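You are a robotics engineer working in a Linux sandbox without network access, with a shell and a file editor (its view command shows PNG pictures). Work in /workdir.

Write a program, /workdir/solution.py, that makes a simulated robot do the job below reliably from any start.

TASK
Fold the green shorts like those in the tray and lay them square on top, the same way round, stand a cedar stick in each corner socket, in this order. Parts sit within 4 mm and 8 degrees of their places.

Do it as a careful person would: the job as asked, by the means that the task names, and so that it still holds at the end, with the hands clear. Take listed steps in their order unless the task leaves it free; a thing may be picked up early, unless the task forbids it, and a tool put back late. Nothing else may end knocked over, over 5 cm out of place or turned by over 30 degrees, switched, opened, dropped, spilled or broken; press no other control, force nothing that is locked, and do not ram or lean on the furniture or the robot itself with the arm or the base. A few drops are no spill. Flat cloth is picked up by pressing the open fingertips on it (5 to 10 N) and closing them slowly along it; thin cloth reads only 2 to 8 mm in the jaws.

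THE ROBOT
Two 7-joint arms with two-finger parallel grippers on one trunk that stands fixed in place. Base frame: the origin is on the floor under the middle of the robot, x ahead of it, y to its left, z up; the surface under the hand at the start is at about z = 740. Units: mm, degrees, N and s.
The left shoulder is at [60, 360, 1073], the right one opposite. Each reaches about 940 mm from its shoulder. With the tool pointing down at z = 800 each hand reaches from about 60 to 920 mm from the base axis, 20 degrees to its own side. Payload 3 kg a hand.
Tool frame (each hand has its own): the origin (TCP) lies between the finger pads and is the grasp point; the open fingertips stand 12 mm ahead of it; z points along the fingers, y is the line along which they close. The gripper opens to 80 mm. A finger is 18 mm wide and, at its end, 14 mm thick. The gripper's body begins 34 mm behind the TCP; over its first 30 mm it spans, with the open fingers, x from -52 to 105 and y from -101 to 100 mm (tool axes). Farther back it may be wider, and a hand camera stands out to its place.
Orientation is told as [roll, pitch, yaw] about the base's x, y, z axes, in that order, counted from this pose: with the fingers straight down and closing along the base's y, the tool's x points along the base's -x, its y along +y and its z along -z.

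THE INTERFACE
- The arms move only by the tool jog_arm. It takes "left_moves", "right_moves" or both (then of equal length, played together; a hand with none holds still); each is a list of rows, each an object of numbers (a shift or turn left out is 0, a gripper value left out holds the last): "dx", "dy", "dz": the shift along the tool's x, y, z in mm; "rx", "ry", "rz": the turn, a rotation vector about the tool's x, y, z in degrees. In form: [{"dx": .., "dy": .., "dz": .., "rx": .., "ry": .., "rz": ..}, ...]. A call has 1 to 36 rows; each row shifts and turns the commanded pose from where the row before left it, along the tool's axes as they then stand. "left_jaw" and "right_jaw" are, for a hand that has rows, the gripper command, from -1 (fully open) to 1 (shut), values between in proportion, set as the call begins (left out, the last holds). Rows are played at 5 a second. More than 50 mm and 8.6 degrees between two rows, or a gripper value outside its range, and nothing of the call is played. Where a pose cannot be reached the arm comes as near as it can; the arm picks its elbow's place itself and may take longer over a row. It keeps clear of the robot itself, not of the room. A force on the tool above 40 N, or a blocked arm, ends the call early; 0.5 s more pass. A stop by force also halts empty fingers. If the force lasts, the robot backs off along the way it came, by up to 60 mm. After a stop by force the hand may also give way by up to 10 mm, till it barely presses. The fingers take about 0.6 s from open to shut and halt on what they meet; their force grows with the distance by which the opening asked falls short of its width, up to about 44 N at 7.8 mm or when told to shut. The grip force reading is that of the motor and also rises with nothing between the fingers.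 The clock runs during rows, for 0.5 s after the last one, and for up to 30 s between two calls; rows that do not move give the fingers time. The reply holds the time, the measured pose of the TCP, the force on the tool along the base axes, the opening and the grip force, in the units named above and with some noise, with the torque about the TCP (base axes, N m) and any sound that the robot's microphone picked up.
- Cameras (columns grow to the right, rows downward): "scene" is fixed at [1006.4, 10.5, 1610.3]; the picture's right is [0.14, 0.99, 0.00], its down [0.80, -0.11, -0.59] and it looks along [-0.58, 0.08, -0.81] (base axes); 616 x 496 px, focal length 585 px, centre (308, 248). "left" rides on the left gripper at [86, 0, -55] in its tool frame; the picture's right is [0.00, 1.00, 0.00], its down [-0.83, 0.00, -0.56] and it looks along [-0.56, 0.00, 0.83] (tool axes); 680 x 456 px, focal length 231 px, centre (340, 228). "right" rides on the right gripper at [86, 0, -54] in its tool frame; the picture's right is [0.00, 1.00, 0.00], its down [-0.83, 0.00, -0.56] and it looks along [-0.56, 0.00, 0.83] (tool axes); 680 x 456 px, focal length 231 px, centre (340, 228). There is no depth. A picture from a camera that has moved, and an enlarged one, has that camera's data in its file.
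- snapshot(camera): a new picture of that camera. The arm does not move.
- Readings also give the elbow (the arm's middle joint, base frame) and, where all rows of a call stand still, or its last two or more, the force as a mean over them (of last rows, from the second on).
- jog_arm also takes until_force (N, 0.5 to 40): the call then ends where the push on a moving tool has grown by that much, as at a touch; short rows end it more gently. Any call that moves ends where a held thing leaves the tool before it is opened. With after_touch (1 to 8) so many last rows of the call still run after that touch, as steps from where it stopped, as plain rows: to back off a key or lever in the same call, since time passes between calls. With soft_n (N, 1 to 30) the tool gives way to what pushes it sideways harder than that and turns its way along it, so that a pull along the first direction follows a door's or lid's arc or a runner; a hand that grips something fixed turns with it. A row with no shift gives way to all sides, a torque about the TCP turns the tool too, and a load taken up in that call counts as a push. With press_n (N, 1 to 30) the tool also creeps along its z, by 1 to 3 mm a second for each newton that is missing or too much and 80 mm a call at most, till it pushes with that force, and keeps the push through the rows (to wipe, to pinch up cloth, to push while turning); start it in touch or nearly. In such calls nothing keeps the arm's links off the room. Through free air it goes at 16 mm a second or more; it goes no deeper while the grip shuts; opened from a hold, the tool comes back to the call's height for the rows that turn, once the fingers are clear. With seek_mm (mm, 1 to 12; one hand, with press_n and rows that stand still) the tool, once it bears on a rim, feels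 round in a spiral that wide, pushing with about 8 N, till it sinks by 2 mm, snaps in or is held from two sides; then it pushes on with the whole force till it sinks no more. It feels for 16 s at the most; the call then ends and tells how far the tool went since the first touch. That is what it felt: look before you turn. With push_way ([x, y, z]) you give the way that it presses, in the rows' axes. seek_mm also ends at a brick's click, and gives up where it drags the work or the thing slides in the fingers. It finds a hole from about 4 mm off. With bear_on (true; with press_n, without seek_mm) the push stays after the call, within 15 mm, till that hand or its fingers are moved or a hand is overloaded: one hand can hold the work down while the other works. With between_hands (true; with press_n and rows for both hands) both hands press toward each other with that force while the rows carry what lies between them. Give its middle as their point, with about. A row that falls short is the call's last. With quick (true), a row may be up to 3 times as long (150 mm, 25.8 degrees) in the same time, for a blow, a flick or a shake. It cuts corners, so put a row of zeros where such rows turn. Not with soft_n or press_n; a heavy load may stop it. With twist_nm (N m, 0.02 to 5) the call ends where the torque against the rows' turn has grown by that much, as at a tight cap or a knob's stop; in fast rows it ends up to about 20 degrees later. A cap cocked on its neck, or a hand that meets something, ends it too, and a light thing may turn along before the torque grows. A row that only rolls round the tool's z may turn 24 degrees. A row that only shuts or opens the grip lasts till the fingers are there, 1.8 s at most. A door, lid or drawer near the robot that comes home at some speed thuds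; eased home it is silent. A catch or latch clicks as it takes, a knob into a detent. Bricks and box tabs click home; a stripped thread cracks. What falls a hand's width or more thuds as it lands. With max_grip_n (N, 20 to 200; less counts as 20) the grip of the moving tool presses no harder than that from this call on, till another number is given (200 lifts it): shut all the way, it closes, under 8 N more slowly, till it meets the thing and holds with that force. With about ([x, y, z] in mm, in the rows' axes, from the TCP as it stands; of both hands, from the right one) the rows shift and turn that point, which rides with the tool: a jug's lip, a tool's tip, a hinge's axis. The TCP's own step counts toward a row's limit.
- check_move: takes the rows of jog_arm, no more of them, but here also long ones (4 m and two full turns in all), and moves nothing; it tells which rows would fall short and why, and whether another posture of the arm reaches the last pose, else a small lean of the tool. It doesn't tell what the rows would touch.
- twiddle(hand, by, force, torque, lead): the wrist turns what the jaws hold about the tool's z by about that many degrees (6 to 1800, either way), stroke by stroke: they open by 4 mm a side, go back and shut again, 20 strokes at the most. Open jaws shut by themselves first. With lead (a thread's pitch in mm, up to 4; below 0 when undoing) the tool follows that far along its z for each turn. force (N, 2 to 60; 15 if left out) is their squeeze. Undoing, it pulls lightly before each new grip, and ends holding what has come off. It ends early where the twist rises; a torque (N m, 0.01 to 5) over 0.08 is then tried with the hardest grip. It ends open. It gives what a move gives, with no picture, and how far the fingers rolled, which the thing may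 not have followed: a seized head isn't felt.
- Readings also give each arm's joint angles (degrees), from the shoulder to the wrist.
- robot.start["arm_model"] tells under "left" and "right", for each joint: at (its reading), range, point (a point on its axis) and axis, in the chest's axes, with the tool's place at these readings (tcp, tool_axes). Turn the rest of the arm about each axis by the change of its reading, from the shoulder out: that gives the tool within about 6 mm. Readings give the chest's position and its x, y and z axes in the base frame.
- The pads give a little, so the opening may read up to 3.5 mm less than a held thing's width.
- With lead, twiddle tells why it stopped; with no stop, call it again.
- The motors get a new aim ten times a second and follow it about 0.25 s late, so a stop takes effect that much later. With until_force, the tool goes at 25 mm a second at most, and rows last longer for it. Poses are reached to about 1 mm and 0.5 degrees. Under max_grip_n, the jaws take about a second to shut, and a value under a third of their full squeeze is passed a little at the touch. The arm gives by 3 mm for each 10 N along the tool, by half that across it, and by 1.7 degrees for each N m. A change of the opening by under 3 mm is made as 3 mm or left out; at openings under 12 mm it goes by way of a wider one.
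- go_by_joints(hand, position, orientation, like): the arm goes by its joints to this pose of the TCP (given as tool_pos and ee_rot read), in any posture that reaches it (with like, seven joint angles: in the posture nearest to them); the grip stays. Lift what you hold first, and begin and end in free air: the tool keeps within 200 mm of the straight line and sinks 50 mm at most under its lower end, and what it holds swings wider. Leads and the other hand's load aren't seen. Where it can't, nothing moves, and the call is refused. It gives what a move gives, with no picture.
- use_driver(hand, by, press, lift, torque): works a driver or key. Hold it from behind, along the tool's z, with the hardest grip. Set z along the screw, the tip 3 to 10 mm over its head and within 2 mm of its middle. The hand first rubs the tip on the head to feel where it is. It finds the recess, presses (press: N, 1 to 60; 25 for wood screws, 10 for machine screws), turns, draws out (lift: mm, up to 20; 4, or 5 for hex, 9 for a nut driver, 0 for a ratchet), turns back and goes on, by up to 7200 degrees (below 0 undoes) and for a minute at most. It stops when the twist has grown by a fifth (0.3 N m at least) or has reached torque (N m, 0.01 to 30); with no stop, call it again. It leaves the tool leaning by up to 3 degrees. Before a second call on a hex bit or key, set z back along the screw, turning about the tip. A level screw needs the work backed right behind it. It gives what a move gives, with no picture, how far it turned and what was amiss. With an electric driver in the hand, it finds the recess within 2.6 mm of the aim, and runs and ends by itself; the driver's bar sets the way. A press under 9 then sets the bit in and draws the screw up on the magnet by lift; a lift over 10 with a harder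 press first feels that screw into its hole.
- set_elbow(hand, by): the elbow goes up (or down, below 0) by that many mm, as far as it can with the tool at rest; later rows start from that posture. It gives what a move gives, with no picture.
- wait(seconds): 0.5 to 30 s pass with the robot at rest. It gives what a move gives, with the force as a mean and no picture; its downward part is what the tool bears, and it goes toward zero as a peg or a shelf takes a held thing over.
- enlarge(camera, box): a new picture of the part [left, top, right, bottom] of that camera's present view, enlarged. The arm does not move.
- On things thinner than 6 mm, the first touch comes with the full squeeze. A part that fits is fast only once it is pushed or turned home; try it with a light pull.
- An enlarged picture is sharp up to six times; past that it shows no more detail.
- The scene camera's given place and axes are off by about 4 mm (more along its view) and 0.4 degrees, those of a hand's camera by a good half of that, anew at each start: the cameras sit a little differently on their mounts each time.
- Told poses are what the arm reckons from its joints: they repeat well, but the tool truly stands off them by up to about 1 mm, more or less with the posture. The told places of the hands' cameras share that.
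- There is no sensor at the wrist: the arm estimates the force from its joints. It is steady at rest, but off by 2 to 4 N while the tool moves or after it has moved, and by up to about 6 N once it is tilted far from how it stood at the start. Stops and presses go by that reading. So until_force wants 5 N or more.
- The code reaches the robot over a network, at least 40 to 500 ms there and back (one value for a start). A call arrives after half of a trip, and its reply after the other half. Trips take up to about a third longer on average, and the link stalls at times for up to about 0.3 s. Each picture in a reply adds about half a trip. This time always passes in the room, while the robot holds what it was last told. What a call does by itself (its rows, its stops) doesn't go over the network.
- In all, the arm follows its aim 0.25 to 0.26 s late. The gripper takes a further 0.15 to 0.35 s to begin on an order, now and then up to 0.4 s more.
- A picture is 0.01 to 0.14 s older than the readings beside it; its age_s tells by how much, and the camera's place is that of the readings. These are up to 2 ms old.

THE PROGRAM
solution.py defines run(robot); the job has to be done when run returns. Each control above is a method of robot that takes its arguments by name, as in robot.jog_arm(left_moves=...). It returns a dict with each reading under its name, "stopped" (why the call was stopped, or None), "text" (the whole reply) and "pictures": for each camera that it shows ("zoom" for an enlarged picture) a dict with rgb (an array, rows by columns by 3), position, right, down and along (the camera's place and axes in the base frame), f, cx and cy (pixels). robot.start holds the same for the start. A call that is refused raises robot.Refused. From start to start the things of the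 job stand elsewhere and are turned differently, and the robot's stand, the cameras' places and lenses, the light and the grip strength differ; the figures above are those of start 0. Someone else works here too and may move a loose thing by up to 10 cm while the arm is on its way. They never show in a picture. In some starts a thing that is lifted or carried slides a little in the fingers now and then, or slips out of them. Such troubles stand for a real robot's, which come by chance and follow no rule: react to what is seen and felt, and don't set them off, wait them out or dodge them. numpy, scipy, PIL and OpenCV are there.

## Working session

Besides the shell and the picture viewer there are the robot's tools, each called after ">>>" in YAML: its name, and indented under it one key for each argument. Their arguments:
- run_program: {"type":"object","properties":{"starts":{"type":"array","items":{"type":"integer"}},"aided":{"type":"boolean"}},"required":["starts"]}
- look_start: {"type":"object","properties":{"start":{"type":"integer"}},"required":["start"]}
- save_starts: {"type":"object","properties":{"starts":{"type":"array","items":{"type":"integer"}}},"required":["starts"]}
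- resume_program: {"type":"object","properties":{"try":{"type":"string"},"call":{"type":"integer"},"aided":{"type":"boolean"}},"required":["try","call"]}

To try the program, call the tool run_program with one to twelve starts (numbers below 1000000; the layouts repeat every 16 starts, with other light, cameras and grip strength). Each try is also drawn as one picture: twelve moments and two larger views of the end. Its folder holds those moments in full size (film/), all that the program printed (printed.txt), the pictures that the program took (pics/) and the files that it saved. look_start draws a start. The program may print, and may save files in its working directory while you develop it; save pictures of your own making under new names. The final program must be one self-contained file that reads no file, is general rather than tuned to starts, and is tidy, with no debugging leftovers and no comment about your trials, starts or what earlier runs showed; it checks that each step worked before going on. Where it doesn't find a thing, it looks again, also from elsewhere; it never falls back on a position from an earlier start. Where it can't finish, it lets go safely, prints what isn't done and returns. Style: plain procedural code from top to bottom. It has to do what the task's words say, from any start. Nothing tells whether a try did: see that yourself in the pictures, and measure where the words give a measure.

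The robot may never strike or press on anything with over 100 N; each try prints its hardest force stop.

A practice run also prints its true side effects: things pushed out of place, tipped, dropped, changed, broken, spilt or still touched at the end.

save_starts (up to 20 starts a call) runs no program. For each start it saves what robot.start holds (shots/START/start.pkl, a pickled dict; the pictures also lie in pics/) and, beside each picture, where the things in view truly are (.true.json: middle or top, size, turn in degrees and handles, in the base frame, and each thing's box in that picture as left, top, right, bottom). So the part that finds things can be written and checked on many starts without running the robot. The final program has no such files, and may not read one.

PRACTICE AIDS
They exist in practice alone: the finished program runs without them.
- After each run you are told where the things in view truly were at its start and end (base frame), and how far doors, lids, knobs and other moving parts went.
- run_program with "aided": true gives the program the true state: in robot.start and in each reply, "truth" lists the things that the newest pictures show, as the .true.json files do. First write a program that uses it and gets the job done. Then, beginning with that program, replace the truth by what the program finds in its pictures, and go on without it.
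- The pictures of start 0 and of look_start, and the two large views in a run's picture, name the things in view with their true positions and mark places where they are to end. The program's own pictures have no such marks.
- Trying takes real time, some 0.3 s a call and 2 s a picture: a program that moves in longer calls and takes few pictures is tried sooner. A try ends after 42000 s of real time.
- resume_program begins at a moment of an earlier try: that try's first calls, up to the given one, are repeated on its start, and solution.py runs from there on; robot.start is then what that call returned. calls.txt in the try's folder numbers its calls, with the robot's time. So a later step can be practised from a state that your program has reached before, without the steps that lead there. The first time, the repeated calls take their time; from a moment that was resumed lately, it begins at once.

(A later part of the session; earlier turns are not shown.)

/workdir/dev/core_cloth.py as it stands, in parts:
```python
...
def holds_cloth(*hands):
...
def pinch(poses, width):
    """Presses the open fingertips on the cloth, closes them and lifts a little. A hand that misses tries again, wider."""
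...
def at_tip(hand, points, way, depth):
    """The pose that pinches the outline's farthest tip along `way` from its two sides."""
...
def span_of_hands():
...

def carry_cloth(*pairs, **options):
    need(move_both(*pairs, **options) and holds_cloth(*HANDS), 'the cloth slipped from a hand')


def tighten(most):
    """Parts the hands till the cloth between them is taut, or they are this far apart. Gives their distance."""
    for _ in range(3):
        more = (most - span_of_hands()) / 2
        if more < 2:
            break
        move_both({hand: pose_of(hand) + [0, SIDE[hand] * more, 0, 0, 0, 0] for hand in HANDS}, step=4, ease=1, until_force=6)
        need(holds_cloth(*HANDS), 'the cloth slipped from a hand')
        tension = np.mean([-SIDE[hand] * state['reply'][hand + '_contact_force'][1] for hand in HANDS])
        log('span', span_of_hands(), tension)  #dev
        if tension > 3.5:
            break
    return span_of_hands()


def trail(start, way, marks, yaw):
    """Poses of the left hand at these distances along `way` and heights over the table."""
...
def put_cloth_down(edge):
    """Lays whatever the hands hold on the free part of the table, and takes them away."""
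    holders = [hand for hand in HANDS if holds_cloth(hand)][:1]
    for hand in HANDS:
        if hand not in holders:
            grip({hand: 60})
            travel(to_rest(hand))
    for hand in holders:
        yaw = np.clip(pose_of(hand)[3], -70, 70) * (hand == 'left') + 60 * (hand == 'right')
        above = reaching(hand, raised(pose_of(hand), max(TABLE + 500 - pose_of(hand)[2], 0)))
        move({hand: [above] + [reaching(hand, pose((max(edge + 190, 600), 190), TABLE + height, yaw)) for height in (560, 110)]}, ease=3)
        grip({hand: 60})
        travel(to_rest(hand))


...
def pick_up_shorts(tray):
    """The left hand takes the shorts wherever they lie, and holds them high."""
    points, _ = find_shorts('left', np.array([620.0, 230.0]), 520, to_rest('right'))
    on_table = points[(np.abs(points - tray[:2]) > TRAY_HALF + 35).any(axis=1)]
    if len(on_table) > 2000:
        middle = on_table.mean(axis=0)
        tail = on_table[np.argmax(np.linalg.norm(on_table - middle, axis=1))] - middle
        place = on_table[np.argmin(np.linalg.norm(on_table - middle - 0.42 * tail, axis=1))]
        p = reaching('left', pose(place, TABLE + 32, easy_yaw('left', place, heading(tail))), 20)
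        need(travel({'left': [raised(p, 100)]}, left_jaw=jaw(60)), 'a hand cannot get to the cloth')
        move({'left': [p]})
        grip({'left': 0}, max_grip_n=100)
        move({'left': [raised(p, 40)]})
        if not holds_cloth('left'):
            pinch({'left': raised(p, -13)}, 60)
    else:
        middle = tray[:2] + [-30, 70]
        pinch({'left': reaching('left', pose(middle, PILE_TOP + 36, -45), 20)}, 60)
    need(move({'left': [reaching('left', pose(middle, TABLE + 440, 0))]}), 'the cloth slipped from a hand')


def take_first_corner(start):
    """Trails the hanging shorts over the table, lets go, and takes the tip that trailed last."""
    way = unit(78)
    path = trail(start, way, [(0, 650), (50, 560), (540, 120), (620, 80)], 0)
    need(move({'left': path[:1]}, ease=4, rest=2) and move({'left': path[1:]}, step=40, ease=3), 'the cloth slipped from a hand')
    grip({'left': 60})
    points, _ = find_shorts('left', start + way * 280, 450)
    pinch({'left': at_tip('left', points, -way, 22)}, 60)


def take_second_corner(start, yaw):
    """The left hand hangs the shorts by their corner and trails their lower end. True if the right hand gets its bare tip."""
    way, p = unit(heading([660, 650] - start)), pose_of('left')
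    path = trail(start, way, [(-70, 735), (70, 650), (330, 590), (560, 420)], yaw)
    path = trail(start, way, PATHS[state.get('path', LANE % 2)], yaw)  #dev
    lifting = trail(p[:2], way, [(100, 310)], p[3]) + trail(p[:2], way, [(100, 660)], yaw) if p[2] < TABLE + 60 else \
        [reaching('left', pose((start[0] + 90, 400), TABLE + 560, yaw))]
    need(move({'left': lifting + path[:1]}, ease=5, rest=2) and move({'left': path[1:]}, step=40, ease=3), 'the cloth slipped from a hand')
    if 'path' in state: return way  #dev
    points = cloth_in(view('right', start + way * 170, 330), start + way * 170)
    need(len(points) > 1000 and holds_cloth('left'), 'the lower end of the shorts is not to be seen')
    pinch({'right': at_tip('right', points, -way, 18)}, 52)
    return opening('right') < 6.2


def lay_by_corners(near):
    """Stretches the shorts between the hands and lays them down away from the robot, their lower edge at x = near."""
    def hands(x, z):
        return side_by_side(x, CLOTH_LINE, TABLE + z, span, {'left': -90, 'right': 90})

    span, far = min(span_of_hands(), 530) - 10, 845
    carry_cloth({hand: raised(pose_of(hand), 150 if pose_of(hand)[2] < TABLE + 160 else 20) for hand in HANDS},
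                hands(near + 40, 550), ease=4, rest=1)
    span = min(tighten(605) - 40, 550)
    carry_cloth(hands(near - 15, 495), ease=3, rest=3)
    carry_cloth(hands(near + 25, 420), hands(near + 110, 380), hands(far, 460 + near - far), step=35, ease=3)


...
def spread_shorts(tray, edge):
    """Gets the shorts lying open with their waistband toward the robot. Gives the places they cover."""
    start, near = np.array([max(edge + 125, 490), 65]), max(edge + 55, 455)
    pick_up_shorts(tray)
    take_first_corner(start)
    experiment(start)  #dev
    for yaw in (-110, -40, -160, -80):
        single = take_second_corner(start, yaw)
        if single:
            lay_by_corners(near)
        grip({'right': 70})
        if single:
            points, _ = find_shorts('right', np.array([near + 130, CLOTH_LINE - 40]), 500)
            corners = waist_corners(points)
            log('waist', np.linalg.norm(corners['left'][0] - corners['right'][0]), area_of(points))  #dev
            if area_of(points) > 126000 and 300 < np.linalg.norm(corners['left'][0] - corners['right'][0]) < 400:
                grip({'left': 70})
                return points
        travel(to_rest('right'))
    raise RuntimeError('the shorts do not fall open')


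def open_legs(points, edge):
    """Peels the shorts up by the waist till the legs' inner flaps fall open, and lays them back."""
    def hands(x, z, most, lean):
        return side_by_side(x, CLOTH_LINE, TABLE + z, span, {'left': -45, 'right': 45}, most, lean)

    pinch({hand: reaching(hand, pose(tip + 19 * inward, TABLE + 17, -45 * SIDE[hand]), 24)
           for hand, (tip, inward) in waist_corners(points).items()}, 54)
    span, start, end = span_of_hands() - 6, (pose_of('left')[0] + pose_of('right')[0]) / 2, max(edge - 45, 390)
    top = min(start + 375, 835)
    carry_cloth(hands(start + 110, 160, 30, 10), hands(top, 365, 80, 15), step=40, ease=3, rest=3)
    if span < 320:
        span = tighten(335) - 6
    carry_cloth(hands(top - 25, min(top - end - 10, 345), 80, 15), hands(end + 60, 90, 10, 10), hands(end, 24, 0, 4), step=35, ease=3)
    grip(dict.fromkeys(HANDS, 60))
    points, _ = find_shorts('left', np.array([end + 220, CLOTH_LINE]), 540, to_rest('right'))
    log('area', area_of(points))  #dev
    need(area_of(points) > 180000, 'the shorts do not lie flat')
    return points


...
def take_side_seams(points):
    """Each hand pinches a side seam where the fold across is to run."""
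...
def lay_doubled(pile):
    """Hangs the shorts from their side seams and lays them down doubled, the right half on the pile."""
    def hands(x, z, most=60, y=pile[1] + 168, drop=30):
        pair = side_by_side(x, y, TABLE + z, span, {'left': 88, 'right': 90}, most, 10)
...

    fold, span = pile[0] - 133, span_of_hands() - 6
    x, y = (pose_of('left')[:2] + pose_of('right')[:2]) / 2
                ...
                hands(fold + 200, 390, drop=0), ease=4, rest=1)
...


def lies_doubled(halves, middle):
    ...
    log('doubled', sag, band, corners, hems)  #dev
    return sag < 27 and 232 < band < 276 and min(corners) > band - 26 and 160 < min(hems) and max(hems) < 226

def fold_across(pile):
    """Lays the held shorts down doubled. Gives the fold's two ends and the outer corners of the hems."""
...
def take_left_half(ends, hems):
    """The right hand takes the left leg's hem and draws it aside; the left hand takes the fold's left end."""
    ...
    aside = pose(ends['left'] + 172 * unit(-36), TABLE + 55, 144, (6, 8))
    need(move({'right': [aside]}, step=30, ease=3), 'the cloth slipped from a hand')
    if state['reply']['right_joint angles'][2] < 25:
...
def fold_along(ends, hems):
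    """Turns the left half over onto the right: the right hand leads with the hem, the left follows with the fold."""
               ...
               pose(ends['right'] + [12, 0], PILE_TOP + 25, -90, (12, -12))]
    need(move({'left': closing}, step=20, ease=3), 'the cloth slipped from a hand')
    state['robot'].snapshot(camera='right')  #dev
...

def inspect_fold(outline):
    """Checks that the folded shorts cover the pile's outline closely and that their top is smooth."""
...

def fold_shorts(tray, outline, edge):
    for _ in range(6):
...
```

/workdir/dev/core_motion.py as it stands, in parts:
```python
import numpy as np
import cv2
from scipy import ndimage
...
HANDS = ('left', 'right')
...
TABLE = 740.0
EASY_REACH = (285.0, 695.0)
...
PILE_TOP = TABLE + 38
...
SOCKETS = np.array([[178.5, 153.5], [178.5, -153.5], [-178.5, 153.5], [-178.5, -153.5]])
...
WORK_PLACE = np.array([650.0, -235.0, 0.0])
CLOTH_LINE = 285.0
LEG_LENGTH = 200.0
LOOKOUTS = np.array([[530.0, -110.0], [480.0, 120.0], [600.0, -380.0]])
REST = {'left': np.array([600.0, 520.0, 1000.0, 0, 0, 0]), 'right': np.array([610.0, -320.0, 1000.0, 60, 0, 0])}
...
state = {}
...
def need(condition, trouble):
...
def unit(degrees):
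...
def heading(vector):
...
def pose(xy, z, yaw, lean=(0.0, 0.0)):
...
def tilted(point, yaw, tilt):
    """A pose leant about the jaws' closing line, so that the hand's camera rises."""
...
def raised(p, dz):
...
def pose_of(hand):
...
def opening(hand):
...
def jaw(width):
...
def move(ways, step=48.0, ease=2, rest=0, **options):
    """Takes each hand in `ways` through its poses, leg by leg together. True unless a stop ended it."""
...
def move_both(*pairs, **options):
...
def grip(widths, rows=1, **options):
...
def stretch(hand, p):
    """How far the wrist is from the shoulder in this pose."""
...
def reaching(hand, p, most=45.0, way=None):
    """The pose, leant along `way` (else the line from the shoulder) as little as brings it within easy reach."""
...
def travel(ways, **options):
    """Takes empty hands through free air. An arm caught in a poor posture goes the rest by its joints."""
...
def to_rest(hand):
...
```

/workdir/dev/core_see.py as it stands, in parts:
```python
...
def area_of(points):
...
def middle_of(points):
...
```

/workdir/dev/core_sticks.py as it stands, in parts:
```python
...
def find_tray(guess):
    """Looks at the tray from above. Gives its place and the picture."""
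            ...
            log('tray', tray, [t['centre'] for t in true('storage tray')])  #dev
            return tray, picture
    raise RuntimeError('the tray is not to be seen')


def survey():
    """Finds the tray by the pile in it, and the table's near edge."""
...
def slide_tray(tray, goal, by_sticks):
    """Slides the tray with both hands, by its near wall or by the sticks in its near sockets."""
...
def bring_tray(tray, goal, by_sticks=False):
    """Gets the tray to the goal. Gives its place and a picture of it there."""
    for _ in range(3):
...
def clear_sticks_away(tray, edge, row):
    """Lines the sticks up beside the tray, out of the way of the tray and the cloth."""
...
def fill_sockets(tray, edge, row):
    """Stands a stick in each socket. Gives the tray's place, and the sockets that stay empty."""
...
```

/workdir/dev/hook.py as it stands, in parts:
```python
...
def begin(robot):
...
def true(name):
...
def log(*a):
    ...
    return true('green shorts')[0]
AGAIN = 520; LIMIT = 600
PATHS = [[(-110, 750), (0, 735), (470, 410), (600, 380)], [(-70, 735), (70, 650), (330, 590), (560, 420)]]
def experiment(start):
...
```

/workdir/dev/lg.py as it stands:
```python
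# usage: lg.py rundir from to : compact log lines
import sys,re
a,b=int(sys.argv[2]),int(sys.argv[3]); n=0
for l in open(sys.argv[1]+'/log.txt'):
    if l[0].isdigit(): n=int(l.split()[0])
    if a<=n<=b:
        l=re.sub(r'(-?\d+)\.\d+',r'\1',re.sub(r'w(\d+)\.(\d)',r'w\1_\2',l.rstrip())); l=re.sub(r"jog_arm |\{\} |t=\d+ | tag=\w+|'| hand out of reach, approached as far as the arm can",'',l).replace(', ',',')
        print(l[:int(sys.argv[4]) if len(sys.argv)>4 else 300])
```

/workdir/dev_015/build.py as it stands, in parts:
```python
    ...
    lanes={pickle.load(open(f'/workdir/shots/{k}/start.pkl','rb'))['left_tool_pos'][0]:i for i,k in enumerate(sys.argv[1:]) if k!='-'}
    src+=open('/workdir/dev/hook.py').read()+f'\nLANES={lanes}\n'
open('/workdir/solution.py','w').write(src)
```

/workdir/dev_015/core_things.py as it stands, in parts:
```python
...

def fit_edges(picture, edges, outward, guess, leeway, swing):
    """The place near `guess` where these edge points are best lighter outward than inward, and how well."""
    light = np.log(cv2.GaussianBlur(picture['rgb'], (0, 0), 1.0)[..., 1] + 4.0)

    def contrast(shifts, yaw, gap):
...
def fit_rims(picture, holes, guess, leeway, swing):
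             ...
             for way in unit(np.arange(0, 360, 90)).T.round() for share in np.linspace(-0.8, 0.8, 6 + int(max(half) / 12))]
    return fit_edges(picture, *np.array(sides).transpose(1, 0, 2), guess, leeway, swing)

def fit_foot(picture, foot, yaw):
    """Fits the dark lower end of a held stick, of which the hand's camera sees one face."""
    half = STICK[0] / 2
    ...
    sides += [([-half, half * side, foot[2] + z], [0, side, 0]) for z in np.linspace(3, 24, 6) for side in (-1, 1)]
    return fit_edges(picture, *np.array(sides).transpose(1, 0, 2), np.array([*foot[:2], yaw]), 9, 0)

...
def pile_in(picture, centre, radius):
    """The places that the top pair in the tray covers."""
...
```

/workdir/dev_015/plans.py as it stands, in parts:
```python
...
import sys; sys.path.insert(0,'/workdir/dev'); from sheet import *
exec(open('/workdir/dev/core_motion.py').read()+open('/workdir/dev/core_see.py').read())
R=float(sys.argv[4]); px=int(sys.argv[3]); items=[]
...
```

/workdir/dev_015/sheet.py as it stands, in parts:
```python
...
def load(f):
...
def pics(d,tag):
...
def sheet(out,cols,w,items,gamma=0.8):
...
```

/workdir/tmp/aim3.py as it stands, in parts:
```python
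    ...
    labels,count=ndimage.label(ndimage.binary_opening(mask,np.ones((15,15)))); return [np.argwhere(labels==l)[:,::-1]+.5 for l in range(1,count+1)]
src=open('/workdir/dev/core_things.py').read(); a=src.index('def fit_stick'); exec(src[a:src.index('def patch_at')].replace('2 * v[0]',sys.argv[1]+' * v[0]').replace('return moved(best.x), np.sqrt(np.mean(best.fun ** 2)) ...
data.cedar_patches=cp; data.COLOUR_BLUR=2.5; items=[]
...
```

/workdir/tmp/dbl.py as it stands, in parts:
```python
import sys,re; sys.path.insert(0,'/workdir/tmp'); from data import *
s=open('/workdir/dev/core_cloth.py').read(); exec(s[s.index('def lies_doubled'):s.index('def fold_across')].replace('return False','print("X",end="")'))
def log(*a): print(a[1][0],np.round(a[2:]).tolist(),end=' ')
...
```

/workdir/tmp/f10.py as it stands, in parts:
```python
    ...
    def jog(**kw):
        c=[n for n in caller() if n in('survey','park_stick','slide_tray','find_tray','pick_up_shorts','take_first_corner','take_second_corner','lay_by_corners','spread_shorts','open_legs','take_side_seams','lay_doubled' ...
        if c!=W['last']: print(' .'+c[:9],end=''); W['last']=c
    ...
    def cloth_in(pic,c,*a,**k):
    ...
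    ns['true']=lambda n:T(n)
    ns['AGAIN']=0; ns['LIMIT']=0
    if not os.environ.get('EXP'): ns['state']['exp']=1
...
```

```bash
cd /workdir && for s in 9 10 11 15 4 0 2 3 6 12 8 7; do grep "<pinch_take_second_corner>" runs/016_start$s/log.txt | grep "max_grip\|reach" | sed -E 's/.*R\[[0-9]+\] //; s/q\[.*\]//; s/\.[0-9]([],])/\1/g' | cut -c1-90 | sed "s/^/$s /"; done; python dev/lg.py runs/016_start8 108 125 200
```

```text
9 [507, 300, 759] [0, -8, 77] F[-0, 1, 7] w7.5 
9 [499, 234, 758] [-0, -0, 83] F[0, 0, 7] w7.2 
9 [569, 266, 759] [-0, -12, 79] F[-1, 1, 7] w7.5 
9 [480, 291, 756] [0, -2, 78] F[0, 3, 7] w4.9 
9 [678, 255, 756] [-0, -34, 74] F[-2, 0, 7] w51.9  !! right hand out of reach, approached as
9 [678, 255, 756] [-0, -34, 74] F[-0, 1, 7] w3.8  !! right hand out of reach, approached as 
10 [574, 296, 755] [0, -24, 78] F[1, 0, 7] w4.8 
10 [545, 265, 753] [-0, -6, 82] F[-0, -0, 7] w3.6 
10 [517, 225, 754] [0, -0, 64] F[-1, -0, 6] w7.4 
10 [528, 230, 753] [-0, -0, 70] F[0, 1, 6] w4.4 
10 [515, 233, 757] [0, -0, 72] F[0, -0, 7] w6.8 
10 [556, 220, 754] [-0, 0, 74] F[1, -0, 7] w6.6 
11 [531, 281, 756] [-0, -8, 59] F[-1, -2, 6] w3.8 
11 [587, 158, 754] [-0, -0, 100] F[-2, -1, 7] w3.2 
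15 [549, 243, 753] [0, -1, 77] F[-2, -5, 7] w3.2 
4 [539, 272, 754] [-0, -6, 69] F[-1, 0, 7] w2.7 
4 [605, 214, 755] [-0, -6, 74] F[-1, 2, 7] w3.8 
0 [591, 231, 755] [-0, -8, 77] F[-0, 0, 7] w7.8 
0 [586, 227, 755] [-0, -6, 78] F[-0, -0, 6] w5.4 
2 [584, 254, 755] [0, -12, 79] F[-1, 1, 7] w4.8 
2 [570, 205, 754] [0, -0, 69] F[-1, -0, 6] w3.5 
3 [582, 266, 755] [-0, -14, 67] F[1, -0, 7] w4.1 
6 [594, 208, 756] [0, -2, 76] F[0, 0, 7] w4.4 
6 [615, 270, 955] [3, -11, 57] F[1, -0, 0] w52.4  !! right hand out of reach, approached as 
6 [542, 381, 883] [3, -26, 70] F[0, -0, -0] w52.4  !! right hand out of reach, approached as
6 [653, 232, 754] [-0, -26, 75] F[-3, -1, 8] w6.1 
6 [546, 222, 753] [-0, -0, 95] F[-0, 0, 7] w9.5 
6 [694, 247, 884] [3, -26, 66] F[-0, 0, -0] w52.0  !! right hand out of reach, approached as
12 [632, 216, 756] [-0, -14, 65] F[0, -1, 6] w6.3 
12 [595, 343, 868] [2, -29, 78] F[-1, -1, -0] w51.6  !! right hand out of reach, approached a
8 [648, 291, 781] [-0, -34, 78] F[0, -0, 1] w52.0  !! right hand out of reach, approached as
8 [647, 291, 780] [-0, -33, 78] F[0, 0, 0] w52.0  !! right hand out of reach, approached as 
8 [647, 291, 778] [-0, -33, 78] F[-0, 0, -0] w0.0  !! right hand out of reach, approached as
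8 [648, 292, 783] [-0, -34, 78] F[-0, 0, 0] w68.0  !! right hand out of reach, approached as
8 [648, 291, 782] [-0, -34, 78] F[-0, -0, 0] w68.0  !! right hand out of reach, approached a
8 [648, 291, 782] [-0, -34, 78] F[-0, -0, 0] w0.0  !! right hand out of reach, approached as
8 [647, 291, 780] [-0, -34, 78] F[-0, 0, -1] w79.6  !! right hand out of reach, approached a
8 [648, 291, 781] [-0, -34, 78] F[-0, 1, -0] w79.6  !! right hand out of reach, approached a
8 [647, 291, 780] [-0, -34, 78] F[-0, 0, -0] w0.0 
8 [572, 207, 755] [-0, -0, 72] F[-1, -1, 6] w4.8 
8 [526, 265, 755] [-0, -2, 59] F[0, -0, 8] w5.1 
7 [553, 286, 756] [-0, -16, 82] F[-0, 0, 7] w4.8 
7 [602, 190, 753] [0, -0, 57] F[-0, -1, 7] w4.1 
108 <take_second_corner> | L[23] [658,661,1120] [0,0,-69] F[-1,-0,-0] w3_1 q[-3,23,-29,82,11,77,-103]
109 snapshot <experiment> {camera: right} TRUE H[[560,365,741],[673,651,1126]] W[[485,540,761],[631,301,753]] N[599,398,752] top1142 open0
# EXP 8 -70 0 82
110 <take_second_corner> | L[23] [574,-5,1475] [19,-25,-74] F[-1,2,-2] w3_1 q[35,8,0,57,0,81,-34]
111 <take_second_corner> | L[20] [658,619,1159] [0,-0,-70] F[-0,-0,0] w3_1 q[0,19,-29,82,9,80,-99]
112 snapshot <experiment> {camera: right} TRUE H[[618,323,745],[674,609,1165]] W[[517,515,767],[703,323,748]] N[658,401,761] top1180 open0
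# EXP 9 -70 1 82
113 <take_second_corner> | L[31] [568,-43,1490] [-37,-7,42] F[-2,1,-0] w3_1 q[49,9,-13,57,3,75,76]
114 <take_second_corner> | L[23] [659,660,1120] [-0,0,40] F[-1,0,1] w3_1 q[8,27,-45,82,19,78,2]
115 snapshot <experiment> {camera: right} TRUE H[[513,274,749],[666,680,1124]] W[[624,455,764],[608,278,751]] N[720,409,742] top1139 open0
# EXP 10 40 0 82
116 <take_second_corner> | L[23] [573,-5,1471] [-30,-8,42] F[-2,1,-2] w3_1 q[50,8,-17,58,3,81,73]
117 <take_second_corner> | L[20] [657,619,1157] [-0,0,40] F[0,-0,1] w3_1 q[9,21,-40,82,13,81,8]
118 snapshot <experiment> {camera: right} TRUE H[[612,282,743],[664,639,1162]] W[[585,440,791],[699,347,749]] N[706,456,743] top1177 open0
# EXP 11 40 1 82
119 <take_second_corner> | L[36] [566,-43,1489] [36,-11,-113] F[-3,-0,-2] w2_7 q[33,8,6,58,-1,74,-70]
120 <take_second_corner> | L[23] [664,660,1122] [-0,0,-110] F[0,-0,0] w2_7 q[-3,24,-29,80,11,77,-143]
121 <take_second_corner> | R[12] [572,197,1015] [-0,0,47] F[3,0,1] w36_0 q[27,48,35,60,-26,77,10]
122 snapshot <take_second_corner> {camera: right} TRUE H[[665,275,748],[669,641,1127]] W[[533,529,752],[735,264,754]] N[649,385,752] top1140 open0
123 <pinch_take_second_corner> {right_jaw: -0} | R[8] [650,294,848] [0,-34,77] F[-0,0,-0] w52_0 q[27,81,44,42,-29,38,-31]
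124 <pinch_take_second_corner> | R[4] [648,291,781] [-0,-34,78] F[0,-0,1] w52_0 q[34,92,43,26,-26,39,-37] !! right: row 3 (row 3: the arm is stretched; short by 11 mm and 0 degrees)
125 <pinch_take_second_corner> {press_n: 7,right_jaw: -0} | R[4] [647,291,780] [-0,-33,78] F[0,0,0] w52_0 q[34,92,43,26,-26,39,-37] !! right: row 1 (row 1: the arm is stretched; short by 0 mm and 0 de
```

```bash
cd /workdir && cat dev/res1.py; python - <<'E'
import sys; sys.path.insert(0,'dev')
from sheet import *
ps=pics('runs/018_start12','*')
print([p['name'] for p in ps])
for t in ps[-1]['truth']:
    if 'short' in t['name']: print(t)
sheet('tmp/a.png',3,520,[(p['rgb'],p['name']) for p in ps[-9:]])
E
```

```text
def run(robot):
    state.update(robot=robot, reply=robot.start, yaw={'left': 88.0, 'right': 144.0})
    spy = begin(robot)
    ends = {'left': np.array([518.5, 191.5]), 'right': np.array([520.5, -323.5])}
    hems = {'left': ends['left'] + [191.5, 50], 'right': ends['right'] + [185, -50]}
    o = np.array([520, -47, 740])
    def tell(t):
        g = G(); print(t, *[','.join(str(int(v)) for v in np.array(c) - o) for c in g['own_corners'] + [g['neck']]], g['top_z'])
    def stepwise(*pairs, **k):
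        for i, pair in enumerate(pairs):
            move_both(pair, **k); spy.snapshot(camera='scene'); tell(i)
    if STEPWISE: globals()['carry_cloth'] = stepwise
    fold_along(ends, hems)
    pile = np.array([651, -230.])
    look_from_above('right', pile, 460)
    spy.start = dict(robot.start, pictures=spy.snapshot(camera='right')['pictures'])
    close_up('right', [*pile, PILE_TOP + 12], 230); tell('end')
    def sides():
        travel({'right': [clear_of_things('right'), pose(pile + [170, -10], 930, 190, (6, 0))]}); close_up('right', [*(pile + [90, 60]), 790], 120)
        travel({'right': [pose(pile + [-150, 10], 900, 0, (-4, 0))]}); close_up('right', [*(pile + [-90, 20]), 790], 130)
    sides()
    for x, y in ((105, 125), (50, 125), (-20, 125), (-100, 125)):
        p = reaching('right', pose(pile + [x, y], PILE_TOP + 34, 90), 10)
        move({'right': [raised(p, 50), p]}, right_jaw=jaw(20), step=30); grip({'right': 20}, rows=3, press_n=6); z = pose_of('right')[2] - 12
        move({'right': [raised(p, 60)]}); spy.snapshot(camera='scene'); tell((x, y, round(z)))
    sides()
STEPWISE = False
['12 005 fold_along', '12 007 fold_along', '12 011 run', '12 012 run', '12 014 sides', '12 016 sides', '12 020 run', '12 024 run', '12 028 run', '12 032 run', '12 034 sides', '12 036 sides']
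{'name': 'green shorts', 'centre': [638.0, -207.0, 790.0], 'corners': [[779.0, -62.0, 781.0], [522.0, -88.0, 787.0], [525.0, -338.0, 776.0], [709.0, -377.0, 781.0]], 'top_z': 814.0, 'own_corners': [[700.0, -382.0, 790.0], [694.0, -381.0, 796.0], [779.0, -254.0, 808.0], [778.0, -233.0, 788.0]], 'lies_open': 0.3, 'neck': [779.0, -69.0, 789.0]}
{'name': 'folded blue shorts', 'centre': [653.0, -234.0, 770.0], 'size': [317.0, 278.0, 16.0], 'yaw': -90.0, 'tilt': 0, 'foot_top_z': [762.0, 778.0]}
{'name': 'folded beige shorts', 'centre': [637.0, -245.0, 754.0], 'size': [317.0, 278.0, 16.0], 'yaw': -91.0, 'tilt': 0, 'foot_top_z': [743.0, 764.0]}
```

View /workdir/tmp/a.png

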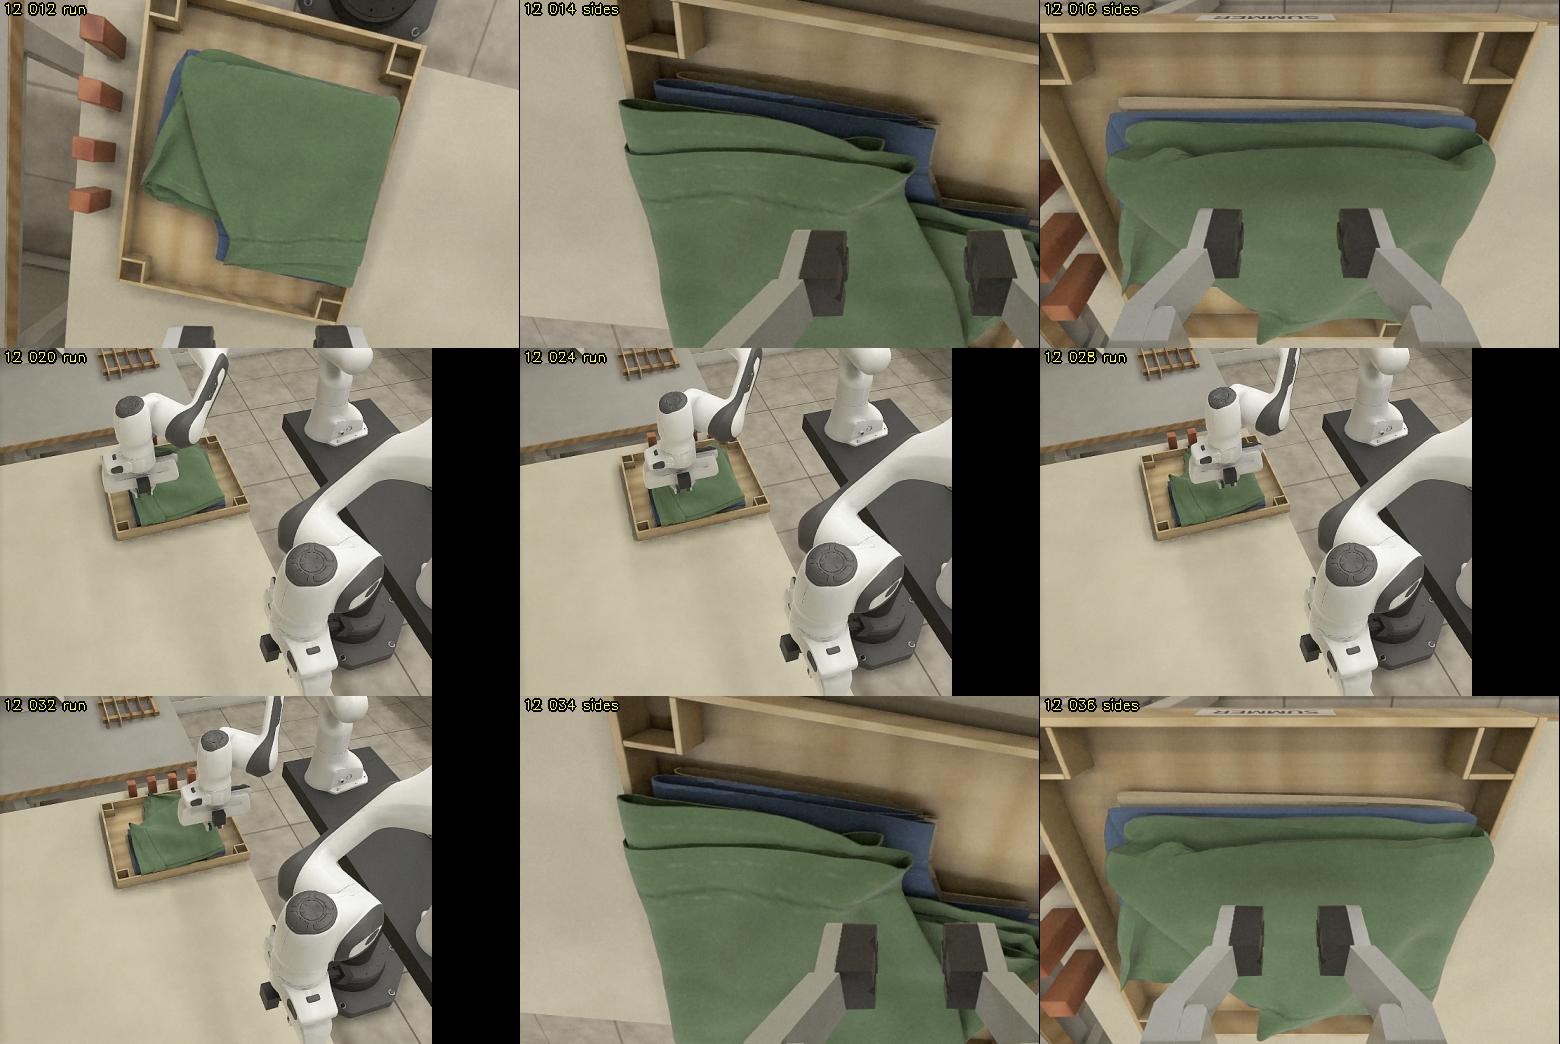

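```bash
cd /workdir && python - <<'E'
import json,glob
for k in list(range(16))+[20,21,25,26,27,31,36,41,42,43,47,58]:
    th={}
    for c in ('scene','left','right'):
        for t in json.load(open(f'shots/{k}/pics/000_{c}.true.json'))['things']: th[t['name']]=t
    tr=th['storage tray']; 
    print(k,tr['yaw'],[(n[7:11],t['yaw'],t['centre'][0]-tr['centre'][0],t['centre'][1]-tr['centre'][1],t['centre'][2]) for n,t in th.items() if n.startswith('folded')],[n for n in th if not any(w in n for w in('folded','tray','stick','green'))])
E
```

```text
0 -90.0 [('blue', -89.0, 1.0, 2.0, 770.0), ('beig', -91.0, -15.0, -9.0, 754.0)] []
1 -90.0 [('blue', -89.0, 1.0, 2.0, 770.0), ('beig', -91.0, -15.0, -9.0, 754.0)] []
2 -90.0 [('blue', -89.0, 1.0, 2.0, 770.0), ('beig', -91.0, -15.0, -9.0, 754.0)] []
3 -90.0 [('blue', -89.0, 1.0, 2.0, 770.0), ('beig', -91.0, -15.0, -9.0, 754.0)] []
4 -90.0 [('blue', -89.0, 1.0, 2.0, 770.0), ('beig', -91.0, -15.0, -9.0, 754.0)] []
5 -90.0 [('blue', -89.0, 1.0, 2.0, 770.0), ('beig', -91.0, -15.0, -9.0, 754.0)] []
6 -90.0 [('blue', -89.0, 1.0, 2.0, 770.0), ('beig', -91.0, -15.0, -9.0, 754.0)] []
7 -90.0 [('blue', -89.0, 1.0, 2.0, 770.0), ('beig', -91.0, -15.0, -9.0, 754.0)] []
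8 -90.0 [('blue', -89.0, 1.0, 2.0, 770.0), ('beig', -91.0, -15.0, -9.0, 754.0)] []
9 -90.0 [('blue', -89.0, 1.0, 2.0, 770.0), ('beig', -91.0, -15.0, -9.0, 754.0)] []
10 -90.0 [('blue', -89.0, 1.0, 2.0, 770.0), ('beig', -91.0, -15.0, -9.0, 754.0)] []
11 -90.0 [('blue', -89.0, 1.0, 2.0, 770.0), ('beig', -91.0, -15.0, -9.0, 754.0)] []
12 -90.0 [('blue', -89.0, 1.0, 2.0, 770.0), ('beig', -91.0, -15.0, -9.0, 754.0)] []
13 -90.0 [('blue', -89.0, 1.0, 2.0, 770.0), ('beig', -91.0, -15.0, -9.0, 754.0)] []
14 -90.0 [('blue', -89.0, 1.0, 2.0, 770.0), ('beig', -91.0, -15.0, -9.0, 754.0)] []
15 -90.0 [('blue', -89.0, 1.0, 2.0, 770.0), ('beig', -91.0, -15.0, -9.0, 754.0)] []
20 -90.0 [('blue', -89.0, 1.0, 2.0, 770.0), ('beig', -91.0, -15.0, -9.0, 754.0)] []
21 -90.0 [('blue', -89.0, 1.0, 2.0, 770.0), ('beig', -91.0, -15.0, -9.0, 754.0)] []
25 -90.0 [('blue', -89.0, 1.0, 2.0, 770.0), ('beig', -91.0, -15.0, -9.0, 754.0)] []
26 -90.0 [('blue', -89.0, 1.0, 2.0, 770.0), ('beig', -91.0, -15.0, -9.0, 754.0)] []
27 -90.0 [('blue', -89.0, 1.0, 2.0, 770.0), ('beig', -91.0, -15.0, -9.0, 754.0)] []
31 -90.0 [('blue', -89.0, 1.0, 2.0, 770.0), ('beig', -91.0, -15.0, -9.0, 754.0)] []
36 -90.0 [('blue', -89.0, 1.0, 2.0, 770.0), ('beig', -91.0, -15.0, -9.0, 754.0)] []
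41 -90.0 [('blue', -89.0, 1.0, 2.0, 770.0), ('beig', -91.0, -15.0, -9.0, 754.0)] []
42 -90.0 [('blue', -89.0, 1.0, 2.0, 770.0), ('beig', -91.0, -15.0, -9.0, 754.0)] []
43 -90.0 [('blue', -89.0, 1.0, 2.0, 770.0), ('beig', -91.0, -15.0, -9.0, 754.0)] []
47 -90.0 [('blue', -89.0, 1.0, 2.0, 770.0), ('beig', -91.0, -15.0, -9.0, 754.0)] []
58 -90.0 [('blue', -89.0, 1.0, 2.0, 770.0), ('beig', -91.0, -15.0, -9.0, 754.0)] []
```

```bash
cd /workdir && cp -r dev dev_016 && python - <<'E'
import re
def sub(f,a,b,n=1):
    s=open(f).read(); assert s.count(a)>=1,(f,a); 
    if n==1: assert s.count(a)==1,(f,a,s.count(a))
    open(f,'w').write(s.replace(a,b))
M,T,S,C='dev/core_motion.py','dev/core_things.py','dev/core_sticks.py','dev/core_cloth.py'
sub(M,'import numpy as np\n','''"""Folds the green shorts onto the pile in the tray, then stands a cedar stick in each corner socket.

The sticks are first lined up out of the way, and the tray is slid to where both hands reach it.
The shorts are shaken out, laid flat, doubled half on the pile and turned over onto it.
When the sticks are in, the tray is slid back to its place.
"""
import numpy as np
''')
sub(M,'LEG_LENGTH = 200.0\n','LEG_LENGTH = 193.0\nBARE_CORNER = 6.3\nFOLDING_TIME = 1500.0\n')
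sub(T,'''def fit_edges(picture, edges, outward, guess, leeway, swing):
    """The place near `guess` where these edge points are best lighter outward than inward, and how well."""
    light = np.log(cv2.GaussianBlur(picture['rgb'], (0, 0), 1.0)[..., 1] + 4.0)
''','''def fit_edges(picture, mix, edges, outward, guess, leeway, swing):
    """The place near `guess` where this mix of the colours best rises outward at the edge points, and how well."""
    light = np.log(cv2.GaussianBlur(picture['rgb'], (0, 0), 1.0) + 4.0) @ mix
''')
sub(T,"return fit_edges(picture, *np.array(sides).transpose(1, 0, 2), guess, leeway, swing)","return fit_edges(picture, [0, 1, 0], *np.array(sides).transpose(1, 0, 2), guess, leeway, swing)")
sub(T,"return fit_edges(picture, *np.array(sides).transpose(1, 0, 2), np.array([*foot[:2], yaw]), 9, 0)","return fit_edges(picture, [-1, 1, 0], *np.array(sides).transpose(1, 0, 2), np.array([*foot[:2], yaw]), 9, 0)")
sub(T,"Fits the dark lower end","Fits the red lower end")
# tray
sub(S,'''            return tray, picture
    raise RuntimeError('the tray is not to be seen')''','''            return tray, picture
        pile = max(pile_in(picture, guess, 300), cloth_in(picture, guess, 300, PILE_TOP), key=len)
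        if len(pile) > 5000:
            guess = np.array([*middle_of(pile), 0.0])
    raise RuntimeError('the tray is not to be seen')''')
sub(S,'''    for _ in range(3):
        slide_tray(tray, goal, by_sticks)
        tray, picture = find_tray(np.array([*pose_of('right')[:2] + ([179, 154] if by_sticks else [197, 75]), goal[2]]))
        if np.linalg.norm(tray[:2] - goal[:2]) < 8 and abs(tray[2] - goal[2]) < 2:
            return tray, picture
''','''    for _ in range(4):
        tray, picture = find_tray(tray)
        if np.linalg.norm(tray[:2] - goal[:2]) < 8 and abs(tray[2] - goal[2]) < 2:
            return tray, picture
        slide_tray(tray, goal, by_sticks)
        tray = np.array([*pose_of('right')[:2] + ([179, 154] if by_sticks else [197, 75]), goal[2]])
''')
sub(S,'"""Gets the tray to the goal. Gives its place and a picture of it there."""','"""Gets the tray to the goal. Gives its place there."""')
sub(S,'''< 2:
            return tray, picture''','''< 2:
            return tray''')
sub(S,'''    for _ in range(4):
        tray, picture = find_tray(tray)''','''    for _ in range(4):
        tray = find_tray(tray)[0]''')
# cloth
s=open(C).read()
s=''.join(l for l in s.splitlines(True) if not (l.rstrip().endswith('#dev') and ("'path'" in l or 'experiment(' in l)))
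open(C,'w').write(s)
sub(C,'''def carry_cloth(*pairs, **options):
    need(move_both(*pairs, **options) and holds_cloth(*HANDS), 'the cloth slipped from a hand')
''','''def draw_cloth(hand, poses, **options):
    need(move({hand: poses}, **options) and holds_cloth(hand), 'the cloth slipped or a hand was stopped')


def carry_cloth(*pairs, **options):
    need(move_both(*pairs, **options) and holds_cloth(*HANDS), 'the cloth slipped or a hand was stopped')
''')
sub(C,"""    need(move({'left': [reaching('left', pose(middle, TABLE + 440, 0))]}), 'the cloth slipped from a hand')""","""    draw_cloth('left', [reaching('left', pose(middle, TABLE + 440, 0))])""")
sub(C,"""    need(move({'left': path[:1]}, ease=4, rest=2) and move({'left': path[1:]}, step=40, ease=3), 'the cloth slipped from a hand')
""","""    draw_cloth('left', path[:1], ease=4, rest=2)
    draw_cloth('left', path[1:], step=40, ease=3)
""")
sub(C,"""    pinch({'left': at_tip('left', points, -way, 22)}, 60)
""","""    pinch({'left': at_tip('left', points, -way, 22)}, 60)
    if opening('left') > BARE_CORNER:
        grip({'left': 60})
        raise RuntimeError('the first corner is bunched')
""")
sub(C,"""    way, p = unit(heading([660, 650] - start)), pose_of('left')""","""    way, p = unit(heading([640, 650] - start)), pose_of('left')""")
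sub(C,"""    lifting = trail(p[:2], way, [(100, 310)], p[3]) + trail(p[:2], way, [(100, 660)], yaw) if p[2] < TABLE + 60 else \\
        [reaching('left', pose((start[0] + 90, 400), TABLE + 560, yaw))]
    need(move({'left': lifting + path[:1]}, ease=5, rest=2) and move({'left': path[1:]}, step=40, ease=3), 'the cloth slipped from a hand')
""","""    if p[2] < TABLE + 60:
        lifting = trail(p[:2], way, [(100, 310)], p[3]) + trail(p[:2], way, [(100, 660)], yaw)
    else:
        lifting = [reaching('left', pose((start[0] + 90, 400), TABLE + 560, yaw))]
    draw_cloth('left', lifting + path[:1], ease=5, rest=2)
    draw_cloth('left', path[1:], step=40, ease=3)
""")
sub(C,"""    need(len(points) > 1000 and holds_cloth('left'), 'the lower end of the shorts is not to be seen')
    pinch({'right': at_tip('right', points, -way, 18)}, 52)
    return opening('right') < 6.2
""","""    if len(points) < 1000:
        return False
    tip = at_tip('right', points, -way, 18)
    if stretch('right', tip) > EASY_REACH[1] + 6:
        return False
    pinch({'right': tip}, 52)
    return opening('right') <= BARE_CORNER
""")
sub(C,"span, far = min(span_of_hands(), 530) - 10, 845","span, far = min(span_of_hands(), 530) - 10, min(near + 390, 845)")
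sub(C,"start, near = np.array([max(edge + 125, 490), 65]), max(edge + 55, 455)","start, near = np.array([max(edge + 110, 490), 65]), np.clip(455, edge + 55, edge + 210)")
sub(C,"top = min(start + 375, 835)","top = min(start + 375, edge + 605, 835)")
sub(C,"area_of(points) > 180000","area_of(points) > 190000")
sub(C,"pose((max(edge + 190, 600), 190)","pose((max(edge + 220, 600), 220)")
sub(C,"pile[0] - 133","pile[0] - 131")
sub(C,"232 < band < 276","234 < band < 278")
sub(C,"""    need(move({'right': [aside]}, step=30, ease=3), 'the cloth slipped from a hand')""","""    draw_cloth('right', [aside], step=30, ease=3)""")
sub(C,"""    need(move({'left': closing}, step=20, ease=3), 'the cloth slipped from a hand')""","""    draw_cloth('left', closing, step=20, ease=3)""")
sub(C,'''def inspect_fold(outline):''','''def pat_corner(pile):
    """Presses down the corner where the two folds meet."""
    p = pose(pile + [-100, 125], PILE_TOP + 34, 90)
    if travel({'right': [raised(p, 90)]}, right_jaw=jaw(20)):
        move({'right': [p]}, step=30)
        grip({'right': 20}, rows=3, press_n=6)


def inspect_fold(outline):''')
s=open(C).read(); i=s.index('def fold_shorts')
s=s[:i]+'''def fold_shorts(tray, edge):
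    """Folds the shorts onto the pile, starting again whenever a step has not worked. True once they lie neatly."""
    while state['reply']['clock'] < FOLDING_TIME:
        try:
            points = open_legs(spread_shorts(tray, edge), edge)
            tray, picture = find_tray(tray)
            outline = pile_in(picture, tray[:2], 260)
            need(len(outline) > 5000, 'the pile is not to be seen')
            take_side_seams(points)
            ends, hems = fold_across(middle_of(outline))
            take_left_half(ends, hems)
            fold_along(ends, hems)
            pat_corner(middle_of(outline))
            inspect_fold(outline)
            need(state['robot'].t > AGAIN, 'GOOD')  #dev
            return True
        except RuntimeError as trouble:
            print('The fold has to be started again:', trouble)
            log('AGAIN', trouble)  #dev
            put_cloth_down(edge)
            if state['robot'].t > LIMIT: return False  #dev
    return False


# ---------------------------------------------------------------- the job

def run(robot):
    state.update(robot=robot, reply=robot.start, yaw={'left': -70.0, 'right': 70.0})
    begin(robot)  #dev
    folded, empty = False, SOCKETS
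    try:
        home, edge = survey()
        place = np.minimum(WORK_PLACE, [edge + 372, np.inf, np.inf])
        row = np.array([[max(edge + 60, place[0] - 125) + 70 * step, min(home[1], place[1]) - 222] for step in (3, 2, 1, 0)])
        clear_sticks_away(home, edge, row)
        tray = bring_tray(home, place)
        folded = fold_shorts(tray, edge)
        if folded:
            tray, empty = fill_sockets(tray, edge, row)
        bring_tray(tray, home, by_sticks=not len(empty))
    except RuntimeError as trouble:
        print('Stopped:', trouble)
    travel({**to_rest('left'), **to_rest('right')})
    if not folded:
        print('Not done: the shorts do not lie neatly folded on the pile.')
    if len(empty):
        print('Not done:', len(empty), 'of the sockets have no stick.')
'''
open(C,'w').write(s)
s=open('dev/hook.py').read(); s=s[:s.index('AGAIN = 520')]+'AGAIN = 0; LIMIT = 1000\n'; open('dev/hook.py','w').write(s)
E
sed -i "s/ns\['AGAIN'\]=0; ns\['LIMIT'\]=0/ns['AGAIN']=0; ns['LIMIT']=0; ns['inspect_fold']=lambda o:ns['look_from_above']('right',ns['middle_of'](o),460)/; s/'fold_along',/'fold_along','take_left_half','pat_corner',/" tmp/f10.py
python dev/build.py 9 10 11 15 4 0 2 3 6 12 8 7 && python tmp/f10.py 9 6 2>&1 | cut -c1-220
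```

```text
start 9
 .survey .find_tray .run .park_stic .run .park_stic .run .park_stic .run .park_stic .run .find_tray .slide_tra .find_tray .pick_up_s .take_firs .take_seco .lay_by_co .spread_sh .open_legs .find_tray .take_side .lay_doubl
   BYJOINTS left [ 588.  -39. 1146.] [161. -50. -93.  75. -45. 102.  27.]
 .lay_doubl .fold_acro   BYJOINTS right [ 456. -340.  939.] [-123.   29.  119.  159.  -47.   34.  -54.]
 .take_left   BYJOINTS right [597.  76. 795.] [  34.   44.    5.  100.   -2.   27. -105.]
 .fold_alon .pat_corne .run .find_tray .fill_sock .socket_st .find_tray .fill_sock .socket_st .find_tray .fill_sock .socket_st .find_tray .fill_sock .socket_st .find_tray .slide_tra .find_tray .run523.8
start 6
 .survey .find_tray .run .park_stic .run .park_stic .run .park_stic .run .park_stic .run .find_tray .slide_tra .find_tray .pick_up_s .take_firs .take_seco .lay_by_co .spread_sh .open_legs .find_tray .take_side .lay_doubl
 .take_left   BYJOINTS right [659.  76. 795.] [  29.   51.    8.   86.   -5.   34. -107.]
 .fold_alon .pat_corne .run .find_tray .fill_sock .socket_st .find_tray .fill_sock .socket_st .find_tray .fill_sock .socket_st .find_tray .fill_sock .socket_st .find_tray   BYJOINTS right [ 681. -228. 1132.] [-130.  -44.
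 .slide_tra .find_tray .run497.8
```

```bash
cd /workdir && python - <<'E'
import pickle,numpy as np
s=pickle.load(open('shots/9/start.pkl','rb'))
m=s['arm_model']['right']; print([j['range'] for j in (m['joints'] if 'joints' in m else m)])
exec(open('dev/core_motion.py').read())
for x in (650,585):
    print(x,'fold R',stretch('right',pose((x-131,-335),799,90,(10,0))),'L',stretch('left',pose((x-131,200),769,90,(10,0))),
      'socket',stretch('right',tilted([x-178,-388,837],180,14)),stretch('right',tilted([x-178,-388,800],180,14)),stretch('right',tilted([x-178,-388,872],180,14)))
E
grep "<aim_at_socket>\|<feel" runs/016_start9/log.txt | grep "R\[" | tail -4 | cut -c1-200; grep "<slide_tray>" runs/016_start9/log.txt | tail -5 | sed 's/.*| R/R/' | cut -c1-200
```

```text
332 t=896.1 jog_arm <aim_at_socket> {} | R[3] [476.1, -435.6, 836.9] [-0.2, 14.0, 179.8] F[-0.2, 0.6, 0.5] w28.1 q[-62, 13, 39, 155, -53, 3, -151]
334 t=898.5 jog_arm <aim_at_socket> {} | R[6] [477.1, -343.3, 837.4] [-0.1, 13.6, 179.7] F[-0.2, -0.5, 1.1] w28.1 q[-45, 11, 35, 155, -59, 4, -131]
336 t=901.0 jog_arm <feel_into_socket> {} | R[6] [470.9, -392.0, 833.1] [0.3, 14.1, 179.8] F[-1.0, 1.0, 1.6] w28.1 q[-49, 11, 31, 155, -62, 2, -136]
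337 t=903.8 jog_arm <feel_into_socket> {'until_force': 7} | R[10] [470.8, -392.0, 800.6] [-0.2, 14.0, 179.7] F[-1.5, 0.4, 2.0] w28.1 q[-41, 19, 21, 148, -87, 1, -113]
R[1] [476.3, -389.5, 797.7] [0.1, 16.0, -0.2] F[-0.1, 1.9, 3.1] w28.1 q[3, 17, -6, 141, 2, 37, -5]
R[11] [360.6, -300.6, 797.8] [0.1, 15.8, -0.1] F[1.6, 2.3, 1.4] w28.1 q[11, 6, 0, 161, 6, 28, 4]
R[1] [360.5, -300.8, 797.7] [-0.2, 15.8, 0.1] F[0.1, 1.1, 1.9] w48.1 q[11, 6, 0, 161, 5, 27, 5]
R[4] [360.1, -300.8, 907.6] [-0.2, 15.8, 0.1] F[-1.6, 0.6, 1.8] w48.1 q[10, -16, 0, 161, 3, 50, 7]
349 t=937.4 jog_arm <slide_tray> {} | L[14] [598.2, 520.8, 1000.2] [0.2, 0.1, 0.0] F[0.5, -1.2, 0.1] w48.1 q[-12, 6, -4, 120, 0, 52, -16]Traceback (most recent call last):
  File "<stdin>", line 3, in <module>
TypeError: string indices must be integers, not 'str'
```

```bash
cd /workdir && cat dev/kin.py | head -50; python - <<'E'
import pickle,numpy as np
exec(open('dev/core_motion.py').read())
for x in (650,585):
    print(x,'fold R',stretch('right',pose((x-131,-335),799,90,(10,0))),'L',stretch('left',pose((x-131,200),769,90,(10,0))),
      'socket',stretch('right',tilted([x-178,-388,837],180,14)),stretch('right',tilted([x-178,-388,800],180,14)),stretch('right',tilted([x-178,-388,872],180,14)))
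E
```

```text
import numpy as np, pickle
from scipy.spatial.transform import Rotation as Rot
from scipy.optimize import least_squares
st = pickle.load(open('/workdir/shots/0/start.pkl','rb'))
M = st['arm_model']; CH = np.array([0,0,1073.])
def rod(a,t):
    K=np.array([[0,-a[2],a[1]],[a[2],0,-a[0]],[-a[1],a[0],0]]); return np.eye(3)+np.sin(t)*K+(1-np.cos(t))*K@K
def fk(h,q,full=False):
    m=M[h]; R=np.eye(3); t=np.zeros(3); P=[];A=[]
    for i in range(7):
        a=np.array(m['axis'][i]); a/=np.linalg.norm(a); p=np.array(m['point'][i])
        P.append(R@p+t+CH); A.append(R@a)
        Ri=rod(a,np.radians(q[i]-m['at'][i]))
        t=t+R@(p-Ri@p); R=R@Ri
    T=np.array(m['tool_axes']).T
    out=(R@np.array(m['tcp'])+t+CH, R@T)
    return out+(np.array(P),np.array(A)) if full else out
def ik(h,p,R,q0=None,margin=3,iters=120):
    m=M[h]; q=np.array(m['at'] if q0 is None else q0,float); lo,hi=np.array(m['range']).T; lo=lo+margin; hi=hi-margin
    for it in range(iters):
        x,Q,P,A=fk(h,q,True)
        e=np.r_[(p-x)/300,Rot.from_matrix(R@Q.T).as_rotvec()]
        if np.linalg.norm(e)<3e-4: break
        J=np.vstack([np.cross(A,x-P).T/300,A.T])
        w=np.ones(7)
        for k in range(2):
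            Jw=J*w; d=w*(Jw.T@np.linalg.solve(Jw@Jw.T+2e-3*np.eye(6),e))
            d=np.degrees(d); d*=min(1,12/np.abs(d).max())
            bad=((q+d>hi)|(q+d<lo))
            if not bad.any(): break
            w[bad]=0.02
        q=np.clip(q+d,lo,hi)
    return q,np.linalg.norm(e[:3])*300,np.degrees(np.linalg.norm(e[3:]))
def axes(z,xh):
    z=np.array(z,float); z/=np.linalg.norm(z); x=np.array(xh,float); x-=z*(x@z); x/=np.linalg.norm(x)
    return np.column_stack([x,np.cross(z,x),z])
if __name__=='__main__':
    for z in (800,):
      for tilt in (0,15,25,35,45,55):
        t=np.radians(tilt); out=[]
        for name,xh,q7 in (('camtop',[1,0,1],-164),('camside',[0,1,0],-74),('camnear',[-1,0,0],16)):
            R=axes([np.sin(t),0,-np.cos(t)],xh); q=np.array([0,30,0,90,0,90,q7]); best=0
            for r in range(740,930,4):
                q,e,a=ik('right',np.array([60+r,-360,z]),R,q)
                if e<1 and a<.5: best=r; qb=q.round()
                elif best: break
            out.append((name,best))
        print(z,tilt,out,qb)
650 fold R 347.7730881921925 L 382.94881743056294 socket 283.2674954883957 292.8830939131585 278.4235112915059
585 fold R 285.3326331346189 L 325.8847046905292 socket 220.16048730670784 232.39610079523294 213.8976081303941
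```

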